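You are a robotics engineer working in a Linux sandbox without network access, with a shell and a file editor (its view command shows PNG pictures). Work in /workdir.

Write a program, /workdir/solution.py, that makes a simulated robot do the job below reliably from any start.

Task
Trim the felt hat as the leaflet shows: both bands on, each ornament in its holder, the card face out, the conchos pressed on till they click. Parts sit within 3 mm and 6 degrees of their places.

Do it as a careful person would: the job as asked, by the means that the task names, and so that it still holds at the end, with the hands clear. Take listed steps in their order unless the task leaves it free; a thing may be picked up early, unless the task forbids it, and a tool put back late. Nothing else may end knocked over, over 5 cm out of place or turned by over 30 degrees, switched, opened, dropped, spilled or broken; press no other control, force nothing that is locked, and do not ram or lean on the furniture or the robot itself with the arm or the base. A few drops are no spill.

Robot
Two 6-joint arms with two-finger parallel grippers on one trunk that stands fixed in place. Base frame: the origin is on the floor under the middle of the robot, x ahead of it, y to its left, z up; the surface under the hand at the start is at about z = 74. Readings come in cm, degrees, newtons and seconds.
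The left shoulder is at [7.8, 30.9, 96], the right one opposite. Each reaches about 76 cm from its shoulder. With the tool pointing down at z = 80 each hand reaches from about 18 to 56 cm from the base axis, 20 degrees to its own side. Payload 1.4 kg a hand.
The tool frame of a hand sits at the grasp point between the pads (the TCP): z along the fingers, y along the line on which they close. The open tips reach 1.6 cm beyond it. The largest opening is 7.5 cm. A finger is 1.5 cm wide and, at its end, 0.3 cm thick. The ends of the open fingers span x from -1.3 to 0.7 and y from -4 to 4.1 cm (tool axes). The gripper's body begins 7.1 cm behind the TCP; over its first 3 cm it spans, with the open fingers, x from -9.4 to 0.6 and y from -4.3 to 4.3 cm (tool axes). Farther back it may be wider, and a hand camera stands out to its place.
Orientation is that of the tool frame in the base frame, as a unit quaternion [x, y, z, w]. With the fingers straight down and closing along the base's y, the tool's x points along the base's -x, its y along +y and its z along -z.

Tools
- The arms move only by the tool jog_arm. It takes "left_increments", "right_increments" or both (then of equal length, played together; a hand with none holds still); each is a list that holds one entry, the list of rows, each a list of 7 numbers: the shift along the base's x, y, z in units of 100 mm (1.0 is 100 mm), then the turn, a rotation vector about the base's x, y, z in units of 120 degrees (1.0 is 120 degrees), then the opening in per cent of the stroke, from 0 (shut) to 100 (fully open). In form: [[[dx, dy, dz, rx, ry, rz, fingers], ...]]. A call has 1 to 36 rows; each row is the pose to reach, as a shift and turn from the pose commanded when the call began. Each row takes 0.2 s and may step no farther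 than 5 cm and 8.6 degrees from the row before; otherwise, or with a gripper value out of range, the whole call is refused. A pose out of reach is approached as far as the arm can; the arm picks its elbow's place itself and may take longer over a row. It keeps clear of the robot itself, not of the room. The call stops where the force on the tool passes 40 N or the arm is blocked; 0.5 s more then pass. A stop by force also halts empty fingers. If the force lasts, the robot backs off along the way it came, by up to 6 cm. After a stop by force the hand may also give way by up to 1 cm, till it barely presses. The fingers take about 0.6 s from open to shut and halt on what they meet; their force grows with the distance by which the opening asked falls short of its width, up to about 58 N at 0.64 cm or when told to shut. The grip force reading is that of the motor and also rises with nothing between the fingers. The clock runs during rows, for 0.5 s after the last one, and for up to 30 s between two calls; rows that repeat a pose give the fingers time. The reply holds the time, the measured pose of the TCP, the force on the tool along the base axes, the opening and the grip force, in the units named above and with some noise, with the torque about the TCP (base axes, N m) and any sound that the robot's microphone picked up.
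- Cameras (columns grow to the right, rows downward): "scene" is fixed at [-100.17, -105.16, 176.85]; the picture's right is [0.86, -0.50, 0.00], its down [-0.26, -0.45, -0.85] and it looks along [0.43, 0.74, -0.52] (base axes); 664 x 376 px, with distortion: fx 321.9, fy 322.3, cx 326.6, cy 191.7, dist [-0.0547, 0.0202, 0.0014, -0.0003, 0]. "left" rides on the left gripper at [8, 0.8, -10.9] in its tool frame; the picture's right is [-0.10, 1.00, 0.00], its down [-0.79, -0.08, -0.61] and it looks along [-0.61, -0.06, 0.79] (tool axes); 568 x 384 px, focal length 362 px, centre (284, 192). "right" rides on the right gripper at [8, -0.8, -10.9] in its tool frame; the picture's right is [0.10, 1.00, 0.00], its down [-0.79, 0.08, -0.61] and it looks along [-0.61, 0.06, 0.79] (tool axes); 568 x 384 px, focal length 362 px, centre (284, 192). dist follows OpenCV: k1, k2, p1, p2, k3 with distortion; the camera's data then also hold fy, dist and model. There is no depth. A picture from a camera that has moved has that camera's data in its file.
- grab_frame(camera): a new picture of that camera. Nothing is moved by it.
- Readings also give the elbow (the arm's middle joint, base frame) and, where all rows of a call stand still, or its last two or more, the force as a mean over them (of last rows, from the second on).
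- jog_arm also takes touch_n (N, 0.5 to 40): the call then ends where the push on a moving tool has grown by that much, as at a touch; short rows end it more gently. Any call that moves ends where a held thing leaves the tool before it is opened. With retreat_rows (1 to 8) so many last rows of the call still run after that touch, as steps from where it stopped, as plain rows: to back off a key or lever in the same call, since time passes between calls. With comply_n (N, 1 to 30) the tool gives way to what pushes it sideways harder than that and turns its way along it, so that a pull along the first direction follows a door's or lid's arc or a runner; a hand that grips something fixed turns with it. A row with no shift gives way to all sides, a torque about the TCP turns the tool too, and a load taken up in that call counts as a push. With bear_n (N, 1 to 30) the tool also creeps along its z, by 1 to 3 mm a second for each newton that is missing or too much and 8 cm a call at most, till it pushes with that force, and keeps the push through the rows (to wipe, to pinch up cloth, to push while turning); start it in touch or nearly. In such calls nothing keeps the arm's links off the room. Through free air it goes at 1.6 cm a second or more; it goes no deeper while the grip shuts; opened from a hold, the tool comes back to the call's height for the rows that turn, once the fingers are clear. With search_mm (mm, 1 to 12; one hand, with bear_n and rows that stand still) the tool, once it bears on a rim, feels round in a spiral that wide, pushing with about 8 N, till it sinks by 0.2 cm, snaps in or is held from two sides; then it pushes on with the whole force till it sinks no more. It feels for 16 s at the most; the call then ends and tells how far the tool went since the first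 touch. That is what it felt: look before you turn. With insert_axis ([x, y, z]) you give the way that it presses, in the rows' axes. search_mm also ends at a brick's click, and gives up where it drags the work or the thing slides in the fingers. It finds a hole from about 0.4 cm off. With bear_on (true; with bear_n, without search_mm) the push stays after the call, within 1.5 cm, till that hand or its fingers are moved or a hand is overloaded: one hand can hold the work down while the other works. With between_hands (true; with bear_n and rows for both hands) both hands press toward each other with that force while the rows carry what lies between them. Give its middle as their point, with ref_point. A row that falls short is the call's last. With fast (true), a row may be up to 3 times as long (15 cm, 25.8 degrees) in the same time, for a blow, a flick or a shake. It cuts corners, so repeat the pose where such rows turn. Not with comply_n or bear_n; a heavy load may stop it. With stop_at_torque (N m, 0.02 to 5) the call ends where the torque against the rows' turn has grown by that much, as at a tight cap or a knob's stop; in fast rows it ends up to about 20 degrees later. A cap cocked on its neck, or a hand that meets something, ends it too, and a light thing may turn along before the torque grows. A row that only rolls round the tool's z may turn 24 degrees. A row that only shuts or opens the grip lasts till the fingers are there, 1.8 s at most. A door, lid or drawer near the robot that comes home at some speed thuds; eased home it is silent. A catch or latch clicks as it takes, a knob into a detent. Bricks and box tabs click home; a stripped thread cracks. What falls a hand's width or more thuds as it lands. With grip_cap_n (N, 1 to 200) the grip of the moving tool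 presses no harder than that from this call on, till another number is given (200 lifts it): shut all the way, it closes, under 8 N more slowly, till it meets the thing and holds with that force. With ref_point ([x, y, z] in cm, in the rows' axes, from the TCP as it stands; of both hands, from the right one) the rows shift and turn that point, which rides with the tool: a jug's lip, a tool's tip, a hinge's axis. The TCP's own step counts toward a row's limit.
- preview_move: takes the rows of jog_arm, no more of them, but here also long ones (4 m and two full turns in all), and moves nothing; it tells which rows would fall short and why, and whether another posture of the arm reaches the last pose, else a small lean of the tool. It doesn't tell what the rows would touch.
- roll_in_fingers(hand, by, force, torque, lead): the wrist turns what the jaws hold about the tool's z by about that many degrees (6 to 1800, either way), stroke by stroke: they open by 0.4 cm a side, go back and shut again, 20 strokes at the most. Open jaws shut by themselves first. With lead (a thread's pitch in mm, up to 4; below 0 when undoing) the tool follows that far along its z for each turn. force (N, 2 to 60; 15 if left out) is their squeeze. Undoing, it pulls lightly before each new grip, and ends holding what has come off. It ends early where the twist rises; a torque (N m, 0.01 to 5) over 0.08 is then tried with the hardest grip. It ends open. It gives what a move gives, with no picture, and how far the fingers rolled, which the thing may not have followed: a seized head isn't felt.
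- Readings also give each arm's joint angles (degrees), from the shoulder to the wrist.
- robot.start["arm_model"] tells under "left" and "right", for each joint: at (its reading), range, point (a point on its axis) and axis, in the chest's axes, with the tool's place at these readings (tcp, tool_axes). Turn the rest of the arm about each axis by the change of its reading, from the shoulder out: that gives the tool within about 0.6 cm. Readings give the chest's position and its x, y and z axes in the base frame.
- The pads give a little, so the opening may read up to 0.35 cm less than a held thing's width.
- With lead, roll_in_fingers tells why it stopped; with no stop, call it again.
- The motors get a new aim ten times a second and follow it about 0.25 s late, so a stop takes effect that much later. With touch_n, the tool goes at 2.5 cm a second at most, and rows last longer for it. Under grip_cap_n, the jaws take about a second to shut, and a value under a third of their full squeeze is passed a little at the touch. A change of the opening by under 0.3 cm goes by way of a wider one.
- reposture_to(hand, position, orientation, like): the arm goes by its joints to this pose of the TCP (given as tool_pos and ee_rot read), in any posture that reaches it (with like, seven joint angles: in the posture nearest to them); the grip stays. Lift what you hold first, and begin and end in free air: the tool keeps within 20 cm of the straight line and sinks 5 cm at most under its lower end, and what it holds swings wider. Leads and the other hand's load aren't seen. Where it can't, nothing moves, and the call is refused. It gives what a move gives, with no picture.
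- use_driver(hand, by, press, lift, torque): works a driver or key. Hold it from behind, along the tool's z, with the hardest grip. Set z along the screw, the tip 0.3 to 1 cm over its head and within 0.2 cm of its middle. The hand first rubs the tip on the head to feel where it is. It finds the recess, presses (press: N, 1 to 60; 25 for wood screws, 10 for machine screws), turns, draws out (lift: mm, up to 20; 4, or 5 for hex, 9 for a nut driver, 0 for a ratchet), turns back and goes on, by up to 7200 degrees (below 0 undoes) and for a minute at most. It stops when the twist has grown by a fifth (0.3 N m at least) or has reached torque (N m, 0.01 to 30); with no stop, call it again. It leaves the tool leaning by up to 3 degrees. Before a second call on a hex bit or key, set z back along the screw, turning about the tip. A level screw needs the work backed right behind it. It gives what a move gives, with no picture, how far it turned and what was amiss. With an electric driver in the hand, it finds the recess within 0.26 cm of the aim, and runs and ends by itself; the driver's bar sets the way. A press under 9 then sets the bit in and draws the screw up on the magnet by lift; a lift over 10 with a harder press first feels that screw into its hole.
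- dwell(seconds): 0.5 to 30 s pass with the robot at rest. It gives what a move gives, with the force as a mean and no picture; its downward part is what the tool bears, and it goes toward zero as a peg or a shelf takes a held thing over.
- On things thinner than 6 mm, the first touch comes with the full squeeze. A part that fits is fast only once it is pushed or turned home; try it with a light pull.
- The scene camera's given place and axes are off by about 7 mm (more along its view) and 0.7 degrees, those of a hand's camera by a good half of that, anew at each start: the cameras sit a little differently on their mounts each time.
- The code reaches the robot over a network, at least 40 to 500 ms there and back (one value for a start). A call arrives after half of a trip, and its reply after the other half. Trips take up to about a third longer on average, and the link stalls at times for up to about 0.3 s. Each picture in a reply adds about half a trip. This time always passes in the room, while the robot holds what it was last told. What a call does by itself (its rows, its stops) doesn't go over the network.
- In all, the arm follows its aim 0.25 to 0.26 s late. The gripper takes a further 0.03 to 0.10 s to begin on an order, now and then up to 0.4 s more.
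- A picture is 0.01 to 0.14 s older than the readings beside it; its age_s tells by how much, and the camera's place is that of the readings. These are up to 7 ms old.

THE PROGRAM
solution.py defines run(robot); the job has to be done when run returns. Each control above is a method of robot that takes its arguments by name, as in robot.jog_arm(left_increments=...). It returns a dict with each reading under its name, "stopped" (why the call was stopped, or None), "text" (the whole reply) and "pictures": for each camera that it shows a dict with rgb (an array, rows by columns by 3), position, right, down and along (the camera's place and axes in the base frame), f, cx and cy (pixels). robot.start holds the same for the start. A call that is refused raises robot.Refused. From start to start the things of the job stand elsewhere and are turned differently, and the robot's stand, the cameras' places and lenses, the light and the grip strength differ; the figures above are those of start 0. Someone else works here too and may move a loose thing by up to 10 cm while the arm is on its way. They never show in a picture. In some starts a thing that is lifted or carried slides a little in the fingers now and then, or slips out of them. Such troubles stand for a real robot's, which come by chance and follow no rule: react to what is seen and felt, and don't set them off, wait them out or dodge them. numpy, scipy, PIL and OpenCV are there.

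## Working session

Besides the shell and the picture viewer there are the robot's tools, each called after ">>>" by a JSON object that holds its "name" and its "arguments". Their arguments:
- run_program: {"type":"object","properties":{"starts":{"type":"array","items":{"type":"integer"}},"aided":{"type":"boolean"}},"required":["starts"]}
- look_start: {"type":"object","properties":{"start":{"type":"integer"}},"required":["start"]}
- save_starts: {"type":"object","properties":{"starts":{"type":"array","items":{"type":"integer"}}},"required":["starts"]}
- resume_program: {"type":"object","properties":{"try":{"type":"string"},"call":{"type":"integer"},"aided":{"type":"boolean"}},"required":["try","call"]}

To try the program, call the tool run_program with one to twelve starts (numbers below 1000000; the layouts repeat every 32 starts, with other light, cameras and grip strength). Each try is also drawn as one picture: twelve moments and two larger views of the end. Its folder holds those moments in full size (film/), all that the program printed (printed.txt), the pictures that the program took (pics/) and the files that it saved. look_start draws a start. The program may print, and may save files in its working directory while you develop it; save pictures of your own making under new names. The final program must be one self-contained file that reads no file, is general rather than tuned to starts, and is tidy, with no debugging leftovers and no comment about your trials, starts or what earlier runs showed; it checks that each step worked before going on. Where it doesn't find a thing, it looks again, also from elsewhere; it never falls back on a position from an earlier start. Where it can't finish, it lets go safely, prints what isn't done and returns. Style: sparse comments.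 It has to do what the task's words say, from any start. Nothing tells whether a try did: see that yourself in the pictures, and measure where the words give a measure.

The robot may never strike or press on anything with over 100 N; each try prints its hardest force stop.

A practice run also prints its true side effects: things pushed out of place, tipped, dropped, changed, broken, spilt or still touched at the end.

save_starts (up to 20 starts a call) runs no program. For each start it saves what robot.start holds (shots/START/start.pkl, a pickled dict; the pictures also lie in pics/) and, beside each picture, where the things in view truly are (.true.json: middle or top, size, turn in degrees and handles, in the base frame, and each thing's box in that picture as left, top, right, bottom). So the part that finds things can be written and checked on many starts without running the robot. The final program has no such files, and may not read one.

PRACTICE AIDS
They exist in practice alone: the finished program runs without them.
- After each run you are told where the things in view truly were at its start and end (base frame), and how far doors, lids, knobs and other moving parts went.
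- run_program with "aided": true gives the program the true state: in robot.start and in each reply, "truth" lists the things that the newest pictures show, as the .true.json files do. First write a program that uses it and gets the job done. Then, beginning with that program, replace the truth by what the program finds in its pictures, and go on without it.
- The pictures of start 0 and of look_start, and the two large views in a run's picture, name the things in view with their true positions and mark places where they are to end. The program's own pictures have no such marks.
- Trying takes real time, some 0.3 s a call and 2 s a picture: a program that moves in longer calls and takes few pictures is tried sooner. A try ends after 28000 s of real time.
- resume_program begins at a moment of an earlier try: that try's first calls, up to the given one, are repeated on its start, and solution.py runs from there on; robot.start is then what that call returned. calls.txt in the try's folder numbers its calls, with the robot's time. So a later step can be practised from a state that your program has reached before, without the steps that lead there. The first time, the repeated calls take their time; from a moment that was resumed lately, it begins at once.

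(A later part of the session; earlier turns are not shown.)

>>> {"name": "run_program", "arguments": {"starts": [289,310,312,314,313,315,317,308,294,297,300,303], "aided": true}}

```text
start 289: the program ran to its end; ended at 2454 s after 1980 calls; force stops 0; side effects: none; picture: runs/043_start289/film.png
truly, at the start (base frame, cm): western felt hat middle [48.3, -8.0, 79.6], turned -88.0 degrees; leather hat band middle [39.1, 24.5, 76.2], turned -95.0 degrees; turquoise bead hat band middle [35.9, -41.9, 76.0], turned -85.0 degrees; barred pheasant feather middle [54.7, 26.1, 82.6], turned -95.0 degrees; teal feather middle [53.8, 14.6, 82.0], turned -95.0 degrees; red feather middle [55.2, 31.9, 81.4], turned -95.0 degrees; dried button flower middle [54.2, 20.4, 80.3], turned -95.0 degrees; star hat pick middle [53.0, -48.9, 78.7], turned -85.0 degrees; heart hat pick middle [52.0, -37.3, 78.5], turned -85.0 degrees; daisy hat pick middle [52.5, -43.1, 78.6], turned -85.0 degrees; small playing card middle [51.2, -31.7, 77.8], turned -85.0 degrees; hat pick board middle [40.3, -41.5, 75.5], turned -85.0 degrees; feather board middle [42.8, 24.5, 75.9], turned -95.0 degrees
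truly, at the end (base frame, cm): western felt hat middle [48.5, -8.1, 79.6], turned -87.0 degrees; leather hat band middle [47.9, -8.1, 75.9], turned -88.0 degrees; turquoise bead hat band middle [48.6, -8.1, 77.7], turned -87.0 degrees; star hat pick middle [40.8, -14.6, 78.7], turned -82.0 degrees; heart hat pick middle [43.2, -17.0, 78.5], turned -76.0 degrees; daisy hat pick middle [46.5, -18.5, 78.6], turned -70.0 degrees; small playing card middle [38.9, -8.9, 77.8], turned -88.0 degrees; silver concho middle [53.6, -20.7, 75.1], turned 79.0 degrees; silver concho middle [44.7, -21.2, 75.1], turned -151.0 degrees; silver concho middle [49.2, -21.9, 75.1], turned 76.0 degrees; hat pick board middle [40.5, -41.6, 75.5], turned -85.0 degrees; feather board middle [42.4, 23.1, 75.9], turned -100.0 degrees
44 159 FAILED leather band the leather band slipped out of the fingers
378 560 FAILED concho 1 the concho 1 is not where it was
948 1220 FAILED concho 2 a concho does not click on
1137 1416 FAILED concho 3 a concho is out of reach
not done [] 2453

start 310: the program ran to its end; ended at 1257 s after 982 calls; force stops 0; side effects: none; picture: runs/043_start310/film.png
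truly, at the start (base frame, cm): western felt hat middle [47.5, -14.0, 79.6], turned -90.0 degrees; leather hat band middle [38.0, 17.5, 76.2], turned -86.0 degrees; turquoise bead hat band middle [38.6, -45.6, 76.0], turned -88.0 degrees; teal feather middle [54.2, 10.1, 82.0], turned -86.0 degrees; star hat pick middle [55.3, -53.6, 78.7], turned -88.0 degrees; heart hat pick middle [55.0, -42.0, 78.5], turned -88.0 degrees; daisy hat pick middle [55.1, -47.8, 78.6], turned -88.0 degrees; small playing card middle [54.5, -36.4, 77.8], turned -88.0 degrees; hat pick board middle [43.1, -45.4, 75.5], turned -88.0 degrees; feather board middle [41.7, 18.1, 75.9], turned -86.0 degrees
truly, at the end (base frame, cm): western felt hat middle [47.6, -13.4, 79.6], turned -90.0 degrees; leather hat band middle [47.1, -13.4, 75.9], turned -88.0 degrees; turquoise bead hat band middle [47.6, -13.3, 77.7], turned -89.0 degrees; dried button flower middle [38.7, -10.4, 80.3], turned -94.0 degrees; star hat pick middle [40.1, -19.6, 78.7], turned -81.0 degrees; heart hat pick middle [42.5, -22.3, 78.5], turned -76.0 degrees; daisy hat pick middle [45.7, -23.8, 78.6], turned -70.0 degrees; small playing card middle [38.2, -14.2, 77.8], turned -88.0 degrees; silver concho middle [52.0, -26.3, 75.1], turned -20.0 degrees; silver concho middle [47.6, -27.2, 75.1], turned 179.0 degrees; silver concho middle [43.1, -26.3, 75.1], turned -88.0 degrees; hat pick board middle [43.1, -45.4, 75.5], turned -88.0 degrees; feather board middle [41.7, 18.2, 75.9], turned -86.0 degrees
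163 320 FAILED concho 1 a concho is out of reach
191 366 FAILED concho 2 the concho 2 is not where it was
not done [] 1257

start 312: the program ran to its end; ended at 1402 s after 1067 calls; force stops 0; side effects: none; picture: runs/043_start312/film.png
truly, at the start (base frame, cm): western felt hat middle [47.1, -18.0, 79.6], turned -93.0 degrees; leather hat band middle [37.0, 14.6, 76.2], turned -93.0 degrees; turquoise bead hat band middle [36.4, -50.5, 76.0], turned -87.0 degrees; barred pheasant feather middle [52.5, 17.0, 82.6], turned -93.0 degrees; teal feather middle [52.2, 5.4, 82.0], turned -93.0 degrees; red feather middle [52.8, 22.8, 81.4], turned -93.0 degrees; dried button flower middle [52.2, 11.3, 80.3], turned -93.0 degrees; star hat pick middle [53.2, -58.2, 78.7], turned -87.0 degrees; heart hat pick middle [52.7, -46.6, 78.5], turned -87.0 degrees; daisy hat pick middle [52.9, -52.4, 78.6], turned -87.0 degrees; small playing card middle [52.2, -41.0, 77.8], turned -87.0 degrees; silver concho middle [66.6, 12.4, 74.5], turned 115.0 degrees; hat pick board middle [40.9, -50.3, 75.5], turned -87.0 degrees; feather board middle [40.7, 14.8, 75.9], turned -93.0 degrees
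truly, at the end (base frame, cm): western felt hat middle [44.5, -15.3, 79.6], turned -92.0 degrees; leather hat band middle [43.9, -15.2, 75.9], turned -91.0 degrees; turquoise bead hat band middle [44.5, -15.2, 77.7], turned -95.0 degrees; barred pheasant feather middle [41.8, -4.2, 82.6], turned -109.0 degrees; teal feather middle [39.1, -6.6, 81.9], turned -104.0 degrees; red feather middle [36.5, -8.2, 81.4], turned -100.0 degrees; dried button flower middle [35.5, -11.0, 80.3], turned -97.0 degrees; star hat pick middle [36.6, -21.1, 78.7], turned -83.0 degrees; heart hat pick middle [38.7, -23.8, 78.5], turned -79.0 degrees; daisy hat pick middle [41.8, -25.9, 78.6], turned -73.0 degrees; small playing card middle [34.7, -15.5, 77.8], turned -91.0 degrees; silver concho middle [43.9, -29.1, 75.1], turned -57.0 degrees; silver concho middle [39.5, -28.0, 75.1], turned -108.0 degrees; hat pick board middle [40.9, -50.3, 75.5], turned -87.0 degrees; feather board middle [40.7, 14.8, 75.9], turned -93.0 degrees
619 718 FAILED concho 3 a concho is not where it was
not done [] 1401

start 314: the program ran to its end; ended at 1339 s after 898 calls; force stops 0; side effects: none; picture: runs/043_start314/film.png
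truly, at the start (base frame, cm): western felt hat middle [47.5, -14.0, 79.6], turned -90.0 degrees; leather hat band middle [37.1, 16.7, 76.2], turned -90.0 degrees; turquoise bead hat band middle [37.0, -46.4, 76.0], turned -85.0 degrees; barred pheasant feather middle [52.5, 19.8, 82.6], turned -90.0 degrees; teal feather middle [52.7, 8.2, 82.0], turned -90.0 degrees; red feather middle [52.5, 25.6, 81.4], turned -90.0 degrees; dried button flower middle [52.5, 14.0, 80.3], turned -90.0 degrees; star hat pick middle [54.2, -53.4, 78.7], turned -85.0 degrees; heart hat pick middle [53.2, -41.9, 78.5], turned -85.0 degrees; daisy hat pick middle [53.7, -47.6, 78.6], turned -85.0 degrees; small playing card middle [52.4, -36.2, 77.8], turned -85.0 degrees; silver concho middle [45.8, 34.7, 74.5], turned -10.0 degrees; silver concho middle [50.9, 34.7, 74.5], turned -110.0 degrees; silver concho middle [56.2, 5.8, 75.1], turned 78.0 degrees; feather board middle [40.8, 17.1, 75.9], turned -90.0 degrees; hat pick board middle [41.5, -46.0, 75.5], turned -85.0 degrees
truly, at the end (base frame, cm): western felt hat middle [47.5, -13.8, 79.6], turned -90.0 degrees; leather hat band middle [46.9, -13.7, 75.9], turned -89.0 degrees; turquoise bead hat band middle [47.5, -13.8, 77.7], turned -92.0 degrees; barred pheasant feather middle [44.5, -2.7, 82.6], turned -107.0 degrees; teal feather middle [41.4, -4.7, 82.0], turned -103.0 degrees; red feather middle [39.2, -7.0, 81.4], turned -98.0 degrees; dried button flower middle [38.5, -10.5, 80.3], turned -95.0 degrees; star hat pick middle [39.7, -19.8, 78.7], turned -82.0 degrees; heart hat pick middle [42.1, -22.6, 78.5], turned -77.0 degrees; daisy hat pick middle [45.2, -24.2, 78.6], turned -70.0 degrees; small playing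 card middle [37.9, -14.3, 77.8], turned -90.0 degrees; silver concho middle [43.1, -26.7, 75.1], turned -69.0 degrees; silver concho middle [47.6, -27.6, 75.1], turned 103.0 degrees; silver concho middle [52.0, -26.6, 75.1], turned -169.0 degrees; hat pick board middle [41.5, -45.9, 75.5], turned -85.0 degrees; feather board middle [40.7, 16.9, 75.9], turned -91.0 degrees
not done [] 1339

start 313: the program ran to its end; ended at 1638 s after 928 calls; force stops 0; side effects: none; picture: runs/043_start313/film.png
truly, at the start (base frame, cm): western felt hat middle [47.6, -13.1, 79.6], turned -90.0 degrees; leather hat band middle [37.8, 20.3, 76.2], turned -91.0 degrees; turquoise bead hat band middle [38.3, -45.2, 76.0], turned -94.0 degrees; barred pheasant feather middle [53.2, 23.3, 82.6], turned -91.0 degrees; teal feather middle [53.3, 11.7, 82.0], turned -91.0 degrees; red feather middle [53.3, 29.1, 81.4], turned -91.0 degrees; dried button flower middle [53.2, 17.5, 80.3], turned -91.0 degrees; star hat pick middle [54.1, -54.9, 78.7], turned -94.0 degrees; heart hat pick middle [54.9, -43.3, 78.5], turned -94.0 degrees; daisy hat pick middle [54.5, -49.1, 78.6], turned -94.0 degrees; small playing card middle [55.1, -37.7, 77.8], turned -94.0 degrees; hat pick board middle [42.8, -45.5, 75.5], turned -94.0 degrees; feather board middle [41.5, 20.6, 75.9], turned -91.0 degrees
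truly, at the end (base frame, cm): western felt hat middle [47.7, -12.2, 79.6], turned -90.0 degrees; leather hat band middle [47.1, -12.1, 75.9], turned -90.0 degrees; turquoise bead hat band middle [47.7, -12.0, 77.7], turned -90.0 degrees; barred pheasant feather middle [44.9, -1.0, 82.6], turned -109.0 degrees; teal feather middle [41.9, -2.9, 82.0], turned -103.0 degrees; red feather middle [39.8, -5.2, 81.4], turned -99.0 degrees; dried button flower middle [38.8, -8.7, 80.3], turned -95.0 degrees; star hat pick middle [39.7, -17.9, 78.7], turned -83.0 degrees; heart hat pick middle [42.3, -20.9, 78.5], turned -77.0 degrees; daisy hat pick middle [45.1, -22.7, 78.6], turned -72.0 degrees; small playing card middle [38.2, -12.5, 77.8], turned -91.0 degrees; silver concho middle [43.3, -25.0, 75.1], turned 20.0 degrees; silver concho middle [47.8, -26.0, 75.1], turned -179.0 degrees; hat pick board middle [42.8, -45.5, 75.5], turned -94.0 degrees; feather board middle [41.6, 20.6, 75.9], turned -91.0 degrees
not done [] 1637

start 315: the program ran to its end; ended at 2119 s after 1178 calls; force stops 0; side effects: none; picture: runs/043_start315/film.png
truly, at the start (base frame, cm): western felt hat middle [42.5, -19.0, 79.6], turned -90.0 degrees; leather hat band middle [33.1, 14.3, 76.2], turned -82.0 degrees; turquoise bead hat band middle [32.6, -51.3, 76.0], turned -83.0 degrees; barred pheasant feather middle [47.9, 19.5, 82.6], turned -82.0 degrees; teal feather middle [49.7, 8.0, 82.0], turned -82.0 degrees; red feather middle [47.1, 25.2, 81.4], turned -82.0 degrees; dried button flower middle [48.7, 13.8, 80.3], turned -82.0 degrees; star hat pick middle [49.9, -57.9, 78.7], turned -83.0 degrees; heart hat pick middle [48.6, -46.4, 78.5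], turned -83.0 degrees; daisy hat pick middle [49.3, -52.1, 78.6], turned -83.0 degrees; small playing card middle [47.7, -40.8, 77.8], turned -83.0 degrees; silver concho middle [63.3, 15.3, 74.5], turned 103.0 degrees; silver concho middle [52.8, 6.1, 75.3], turned -83.0 degrees; hat pick board middle [37.1, -50.8, 75.5], turned -83.0 degrees; feather board middle [36.7, 15.2, 75.9], turned -82.0 degrees; hat trimming leaflet middle [73.0, -18.9, 87.3], turned -78.0 degrees
truly, at the end (base frame, cm): western felt hat middle [47.2, -13.2, 79.6], turned -88.0 degrees; leather hat band middle [46.6, -13.2, 75.9], turned -89.0 degrees; turquoise bead hat band middle [47.1, -13.3, 77.7], turned -91.0 degrees; barred pheasant feather middle [68.0, 12.7, 82.6], turned -89.0 degrees; teal feather middle [60.8, 3.1, 82.0], turned -35.0 degrees; red feather middle [71.3, 17.5, 81.4], turned -125.0 degrees; dried button flower middle [64.4, 7.8, 80.3], turned -161.0 degrees; star hat pick middle [39.5, -19.3, 78.7], turned -81.0 degrees; heart hat pick middle [42.0, -22.1, 78.5], turned -76.0 degrees; daisy hat pick middle [45.1, -23.6, 78.6], turned -70.0 degrees; small playing card middle [37.7, -13.9, 77.8], turned -89.0 degrees; silver concho middle [47.7, -27.0, 75.1], turned -75.0 degrees; silver concho middle [43.2, -26.3, 75.1], turned -136.0 degrees; hat pick board middle [37.1, -50.8, 75.5], turned -83.0 degrees
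28 118 FAILED hat the hat is not where it was
89 216 FAILED bead band the hat is not where it was
569 632 FAILED concho 3 the left arm stopped on its way: stopped in row 30 (left hand): the arm was blocked; the commanded pose is now the measured one
576 649 FAILED concho 3 a concho is not where it was
606 740 FAILED concho 3 a concho is not where it was
738 924 FAILED concho 3 the concho 3 is not where it was
770 1018 FAILED concho 3 the hat is not where it was
799 1072 FAILED star the hat is not where it was
929 1264 FAILED flower the feather board is not where it was
940 1309 FAILED flower the feather board is not to be found
942 1322 FAILED flower the feather board is not where it was
949 1341 FAILED flower the feather board is not where it was
960 1387 FAILED flower the feather board is not to be found
963 1400 FAILED red the feather board is not where it was
974 1447 FAILED red the feather board is not to be found
977 1460 FAILED red the feather board is not where it was
988 1508 FAILED red the feather board is not to be found
991 1522 FAILED red the feather board is not where it was
994 1528 FAILED teal the feather board is not where it was
1005 1575 FAILED teal the feather board is not to be found
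1007 1588 FAILED teal the feather board is not where it was
1018 1636 FAILED teal the feather board is not to be found
1020 1649 FAILED teal the feather board is not where it was
1023 1655 FAILED pheasant the feather board is not where it was
1034 1703 FAILED pheasant the feather board is not to be found
1036 1716 FAILED pheasant the feather board is not where it was
1047 1762 FAILED pheasant the feather board is not to be found
1049 1775 FAILED pheasant the feather board is not where it was
1055 1792 FAILED concho 3 a concho is not where it was
1086 1875 FAILED concho 3 a concho is not to be found
1116 1954 FAILED concho 3 a concho is not to be found
1146 2034 FAILED concho 3 a concho is not to be found
1176 2114 FAILED concho 3 a concho is not to be found
not done [('concho 3', 'a concho is not to be found'), ('flower', 'the feather board is not to be found'), ('red', 'the feather board is not where it was'), ('teal', 'the feather board is not where it was'), ('pheasant', 'the feather board is not where it was')] 2118

start 317: the program ran to its end; ended at 1192 s after 816 calls; force stops 0; side effects: none; picture: runs/043_start317/film.png
truly, at the start (base frame, cm): western felt hat middle [38.9, 1.1, 79.6], turned -91.0 degrees; leather hat band middle [27.8, 32.5, 76.2], turned -94.0 degrees; turquoise bead hat band middle [25.4, -30.1, 76.0], turned -88.0 degrees; barred pheasant feather middle [43.3, 34.7, 82.6], turned -93.0 degrees; teal feather middle [42.9, 23.1, 82.0], turned -94.0 degrees; red feather middle [43.7, 40.5, 81.4], turned -93.0 degrees; dried button flower middle [43.0, 28.9, 80.3], turned -93.0 degrees; heart hat pick middle [41.7, -26.5, 78.5], turned -88.0 degrees; small playing card middle [41.3, -20.9, 77.8], turned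 -88.0 degrees; silver concho middle [55.0, 32.7, 74.5], turned 75.0 degrees; silver concho middle [54.2, 27.9, 74.5], turned -107.0 degrees; feather board middle [31.5, 32.6, 75.9], turned -94.0 degrees; hat pick board middle [29.9, -30.0, 75.5], turned -88.0 degrees; hat trimming leaflet middle [67.7, 0.9, 87.3], turned -84.0 degrees
truly, at the end (base frame, cm): western felt hat middle [38.9, 0.4, 79.6], turned -90.0 degrees; leather hat band middle [38.3, 0.3, 75.9], turned -89.0 degrees; turquoise bead hat band middle [38.7, 0.4, 77.7], turned 89.0 degrees; barred pheasant feather middle [36.0, 10.9, 82.6], turned -106.0 degrees; teal feather middle [33.2, 9.1, 82.0], turned -101.0 degrees; red feather middle [31.0, 6.2, 81.4], turned -98.0 degrees; dried button flower middle [29.8, 3.4, 80.3], turned -94.0 degrees; star hat pick middle [31.3, -5.8, 78.7], turned -81.0 degrees; heart hat pick middle [33.5, -8.5, 78.5], turned -76.0 degrees; daisy hat pick middle [36.9, -10.1, 78.6], turned -71.0 degrees; small playing card middle [29.2, -0.4, 77.8], turned -89.0 degrees; silver concho middle [43.3, -12.5, 75.1], turned -26.0 degrees; silver concho middle [34.4, -12.5, 75.2], turned -108.0 degrees; silver concho middle [38.9, -13.4, 75.1], turned 144.0 degrees; feather board middle [31.5, 32.6, 75.9], turned -94.0 degrees; hat pick board middle [29.8, -30.0, 75.5], turned -88.0 degrees
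not done [] 1191

start 308: the program ran to its end; ended at 1590 s after 891 calls; force stops 0; side effects: none; picture: runs/043_start308/film.png
truly, at the start (base frame, cm): western felt hat middle [43.2, -21.2, 79.6], turned -4.0 degrees; leather hat band middle [38.8, 12.6, 76.2], turned -90.0 degrees; turquoise bead hat band middle [38.0, -51.0, 76.0], turned -90.0 degrees; barred pheasant feather middle [54.1, 15.8, 82.6], turned -90.0 degrees; teal feather middle [54.4, 4.2, 82.0], turned -90.0 degrees; red feather middle [54.2, 21.6, 81.4], turned -90.0 degrees; dried button flower middle [54.2, 10.0, 80.3], turned -90.0 degrees; heart hat pick middle [54.5, -48.0, 78.5], turned -90.0 degrees; small playing card middle [54.2, -42.3, 77.8], turned -90.0 degrees; silver concho middle [35.7, 26.8, 74.5], turned -116.0 degrees; silver concho middle [62.4, -1.4, 74.5], turned -73.0 degrees; silver concho middle [50.4, -2.5, 74.5], turned -4.0 degrees; hat pick board middle [42.5, -51.0, 75.5], turned -90.0 degrees; feather board middle [42.5, 13.0, 75.9], turned -90.0 degrees
truly, at the end (base frame, cm): western felt hat middle [41.4, -18.0, 79.6], turned -86.0 degrees; leather hat band middle [40.9, -17.9, 75.9], turned -86.0 degrees; turquoise bead hat band middle [41.4, -17.8, 77.7], turned -86.0 degrees; barred pheasant feather middle [38.0, -7.0, 82.6], turned -104.0 degrees; teal feather middle [35.1, -9.9, 81.9], turned -100.0 degrees; red feather middle [32.9, -11.8, 81.4], turned -95.0 degrees; dried button flower middle [32.4, -15.2, 80.3], turned -90.0 degrees; star hat pick middle [33.9, -24.3, 78.7], turned -79.0 degrees; heart hat pick middle [36.8, -27.1, 78.5], turned -73.0 degrees; daisy hat pick middle [40.0, -28.6, 78.6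], turned -68.0 degrees; small playing card middle [31.8, -19.1, 77.8], turned -86.0 degrees; silver concho middle [37.9, -31.1, 75.1], turned -75.0 degrees; silver concho middle [46.8, -30.5, 75.1], turned -58.0 degrees; silver concho middle [42.4, -31.7, 75.1], turned 30.0 degrees; hat pick board middle [42.5, -51.0, 75.5], turned -90.0 degrees
143 333 FAILED leather band the leather band is not where it was
not done [] 1590

start 294: the program ran to its end; ended at 327 s after 122 calls; force stops 0; side effects: none; picture: runs/043_start294/film.png
truly, at the start (base frame, cm): western felt hat middle [37.5, -14.0, 79.6], turned -90.0 degrees; leather hat band middle [26.0, 30.2, 76.2], turned 94.0 degrees; turquoise bead hat band middle [26.6, -44.4, 76.0], turned -92.0 degrees; barred pheasant feather middle [43.5, 19.9, 82.6], turned -91.0 degrees; teal feather middle [43.6, 8.3, 82.0], turned -91.0 degrees; red feather middle [43.7, 25.7, 81.4], turned -91.0 degrees; dried button flower middle [43.5, 14.2, 80.3], turned -91.0 degrees; heart hat pick middle [43.1, -41.9, 78.5], turned -92.0 degrees; small playing card middle [43.0, -36.2, 77.8], turned -92.0 degrees; silver concho middle [61.4, 24.3, 74.5], turned -119.0 degrees; silver concho middle [40.2, 6.7, 75.3], turned -31.0 degrees; hat pick board middle [31.0, -44.6, 75.5], turned -92.0 degrees; feather board middle [31.8, 17.3, 75.9], turned -91.0 degrees; hat trimming leaflet middle [65.6, -12.4, 87.3], turned -92.0 degrees
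truly, at the end (base frame, cm): western felt hat middle [40.0, -16.5, 79.6], turned -92.0 degrees; leather hat band middle [37.7, -15.4, 81.5], turned -93.0 degrees; turquoise bead hat band middle [26.6, -44.6, 76.0], turned -92.0 degrees; teal feather middle [43.6, 8.3, 82.0], turned -91.0 degrees; star hat pick middle [42.7, -53.8, 78.7], turned -92.0 degrees; heart hat pick middle [43.2, -42.2, 78.5], turned -92.0 degrees; daisy hat pick middle [42.9, -48.0, 78.6], turned -92.0 degrees; small playing card middle [43.1, -36.6, 77.8], turned -92.0 degrees; hat pick board middle [31.1, -44.8, 75.5], turned -92.0 degrees; feather board middle [31.8, 17.3, 75.9], turned -91.0 degrees
56 171 FAILED leather band the hat is not where it was
98 277 FAILED leather band the leather band is not seated
105 289 FAILED leather band no hand can bring the leather band to the hat
112 301 FAILED leather band no hand can bring the leather band to the hat
119 313 FAILED leather band no hand can bring the leather band to the hat
not done [('leather band', 'no hand can bring the leather band to the hat'), ('bead band', 'None'), ('card', 'None'), ('concho 1', 'None'), ('concho 2', 'None'), ('concho 3', 'None'), ('star', 'None'), ('heart', 'None'), ('daisy', 'None'), ('flower', 'None'), ('red', 'None'), ('teal', 'None'), ('pheasant', 'None')] 326

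start 297: the program ran to its end; ended at 1638 s after 1953 calls; force stops 0; side effects: none; picture: runs/043_start297/film.png
truly, at the start (base frame, cm): western felt hat middle [39.3, -9.6, 79.6], turned -88.0 degrees; leather hat band middle [27.0, 24.2, 76.2], turned -83.0 degrees; turquoise bead hat band middle [27.9, -40.7, 76.0], turned -90.0 degrees; barred pheasant feather middle [44.2, 24.0, 82.6], turned -91.0 degrees; teal feather middle [44.3, 12.4, 82.0], turned -91.0 degrees; red feather middle [44.3, 29.8, 81.4], turned -91.0 degrees; dried button flower middle [44.2, 18.2, 80.3], turned -91.0 degrees; star hat pick middle [44.4, -49.1, 78.7], turned -89.0 degrees; heart hat pick middle [44.3, -37.5, 78.5], turned -89.0 degrees; daisy hat pick middle [44.3, -43.3, 78.6], turned -89.0 degrees; small playing card middle [44.0, -31.9, 77.8], turned -90.0 degrees; silver concho middle [44.7, 41.7, 74.5], turned -13.0 degrees; hat pick board middle [32.4, -40.7, 75.5], turned -90.0 degrees; feather board middle [32.5, 21.3, 75.9], turned -91.0 degrees
truly, at the end (base frame, cm): western felt hat middle [39.1, -9.3, 79.6], turned -88.0 degrees; leather hat band middle [38.5, -9.4, 75.9], turned -89.0 degrees; turquoise bead hat band middle [39.0, -9.3, 77.7], turned -88.0 degrees; barred pheasant feather middle [36.4, 1.1, 82.6], turned -107.0 degrees; teal feather middle [33.2, 0.0, 81.9], turned -102.0 degrees; red feather middle [31.0, -2.6, 81.4], turned -97.0 degrees; dried button flower middle [30.0, -6.2, 80.3], turned -93.0 degrees; star hat pick middle [31.3, -15.4, 78.7], turned -81.0 degrees; heart hat pick middle [33.8, -18.3, 78.5], turned -76.0 degrees; daisy hat pick middle [36.9, -19.9, 78.6], turned -71.0 degrees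; small playing card middle [29.5, -10.0, 77.8], turned -88.0 degrees; silver concho middle [39.7, -23.0, 75.1], turned -128.0 degrees; silver concho middle [35.2, -22.3, 75.1], turned -90.0 degrees; hat pick board middle [32.4, -40.7, 75.5], turned -90.0 degrees; feather board middle [32.5, 21.3, 75.9], turned -91.0 degrees
994 881 FAILED concho 3 a concho is out of reach
1951 1521 FAILED concho 3 a concho is out of reach
not done [('concho 3', 'a concho is out of reach')] 1637

start 300: the program ran to its end; ended at 1122 s after 731 calls; force stops 0; side effects: none; picture: runs/043_start300/film.png
truly, at the start (base frame, cm): western felt hat middle [48.0, -8.6, 79.6], turned -87.0 degrees; leather hat band middle [37.1, 25.5, 76.2], turned -98.0 degrees; turquoise bead hat band middle [37.7, -39.6, 76.0], turned -91.0 degrees; barred pheasant feather middle [52.7, 26.4, 82.6], turned -98.0 degrees; teal feather middle [51.4, 14.9, 82.0], turned -98.0 degrees; red feather middle [53.6, 32.2, 81.4], turned -98.0 degrees; star hat pick middle [54.0, -48.4, 78.7], turned -91.0 degrees; heart hat pick middle [54.2, -36.8, 78.5], turned -91.0 degrees; daisy hat pick middle [54.1, -42.6, 78.6], turned -91.0 degrees; small playing card middle [54.1, -31.1, 77.8], turned -91.0 degrees; silver concho middle [52.4, 37.1, 75.0], turned 145.0 degrees; hat pick board middle [42.2, -39.7, 75.5], turned -91.0 degrees; feather board middle [40.8, 25.3, 75.9], turned -98.0 degrees
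truly, at the end (base frame, cm): western felt hat middle [47.6, -8.6, 79.6], turned -88.0 degrees; leather hat band middle [47.0, -8.7, 75.9], turned -89.0 degrees; turquoise bead hat band middle [47.6, -8.7, 77.7], turned -86.0 degrees; barred pheasant feather middle [44.6, 1.3, 82.6], turned -107.0 degrees; teal feather middle [42.0, -0.1, 82.0], turned -102.0 degrees; red feather middle [40.0, -2.4, 81.4], turned -98.0 degrees; dried button flower middle [38.7, -5.5, 80.3], turned -94.0 degrees; star hat pick middle [39.8, -14.8, 78.7], turned -81.0 degrees; heart hat pick middle [42.2, -17.5, 78.5], turned -76.0 degrees; daisy hat pick middle [45.4, -19.2, 78.6], turned -71.0 degrees; small playing card middle [38.0, -9.5, 77.8], turned -88.0 degrees; silver concho middle [43.7, -21.6, 75.1], turned -26.0 degrees; silver concho middle [48.1, -22.4, 75.1], turned 142.0 degrees; hat pick board middle [42.3, -39.7, 75.5], turned -91.0 degrees; feather board middle [40.9, 25.3, 75.9], turned -98.0 degrees
not done [] 1122

start 303: the program ran to its end; ended at 1248 s after 905 calls; force stops 0; side effects: none; picture: runs/043_start303/film.png
truly, at the start (base frame, cm): western felt hat middle [42.7, -14.1, 79.6], turned -90.0 degrees; leather hat band middle [35.1, 15.6, 76.2], turned -93.0 degrees; turquoise bead hat band middle [33.5, -44.7, 76.0], turned -92.0 degrees; barred pheasant feather middle [49.1, 20.8, 82.6], turned -90.0 degrees; teal feather middle [49.4, 9.2, 82.0], turned -90.0 degrees; dried button flower middle [49.2, 15.0, 80.3], turned -90.0 degrees; star hat pick middle [49.5, -53.7, 78.7], turned -92.0 degrees; heart hat pick middle [50.0, -42.2, 78.5], turned -92.0 degrees; daisy hat pick middle [49.8, -48.0, 78.6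], turned -92.0 degrees; small playing card middle [49.9, -36.5, 77.8], turned -92.0 degrees; silver concho middle [32.5, 35.2, 74.5], turned 83.0 degrees; silver concho middle [53.2, 11.0, 75.0], turned -80.0 degrees; hat pick board middle [38.0, -44.8, 75.5], turned -92.0 degrees; feather board middle [37.5, 18.0, 75.9], turned -90.0 degrees
truly, at the end (base frame, cm): western felt hat middle [42.7, -13.8, 79.6], turned -90.0 degrees; leather hat band middle [42.1, -13.9, 75.9], turned -89.0 degrees; turquoise bead hat band middle [42.6, -13.8, 77.7], turned -90.0 degrees; barred pheasant feather middle [39.6, -3.9, 82.6], turned -107.0 degrees; teal feather middle [36.7, -4.7, 81.9], turned -103.0 degrees; red feather middle [35.2, -7.3, 81.4], turned -98.0 degrees; dried button flower middle [33.5, -10.7, 80.3], turned -95.0 degrees; star hat pick middle [34.8, -19.8, 78.7], turned -81.0 degrees; heart hat pick middle [37.4, -22.8, 78.5], turned -76.0 degrees; daisy hat pick middle [40.5, -24.6, 78.6], turned -71.0 degrees; small playing card middle [32.9, -14.6, 77.8], turned -89.0 degrees; silver concho middle [38.3, -26.7, 75.1], turned -157.0 degrees; silver concho middle [42.7, -27.6, 75.1], turned 68.0 degrees; hat pick board middle [38.0, -44.8, 75.5], turned -92.0 degrees; feather board middle [37.5, 18.0, 75.9], turned -90.0 degrees
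325 470 FAILED concho 2 the concho 2 is not where it was
not done [] 1248
```

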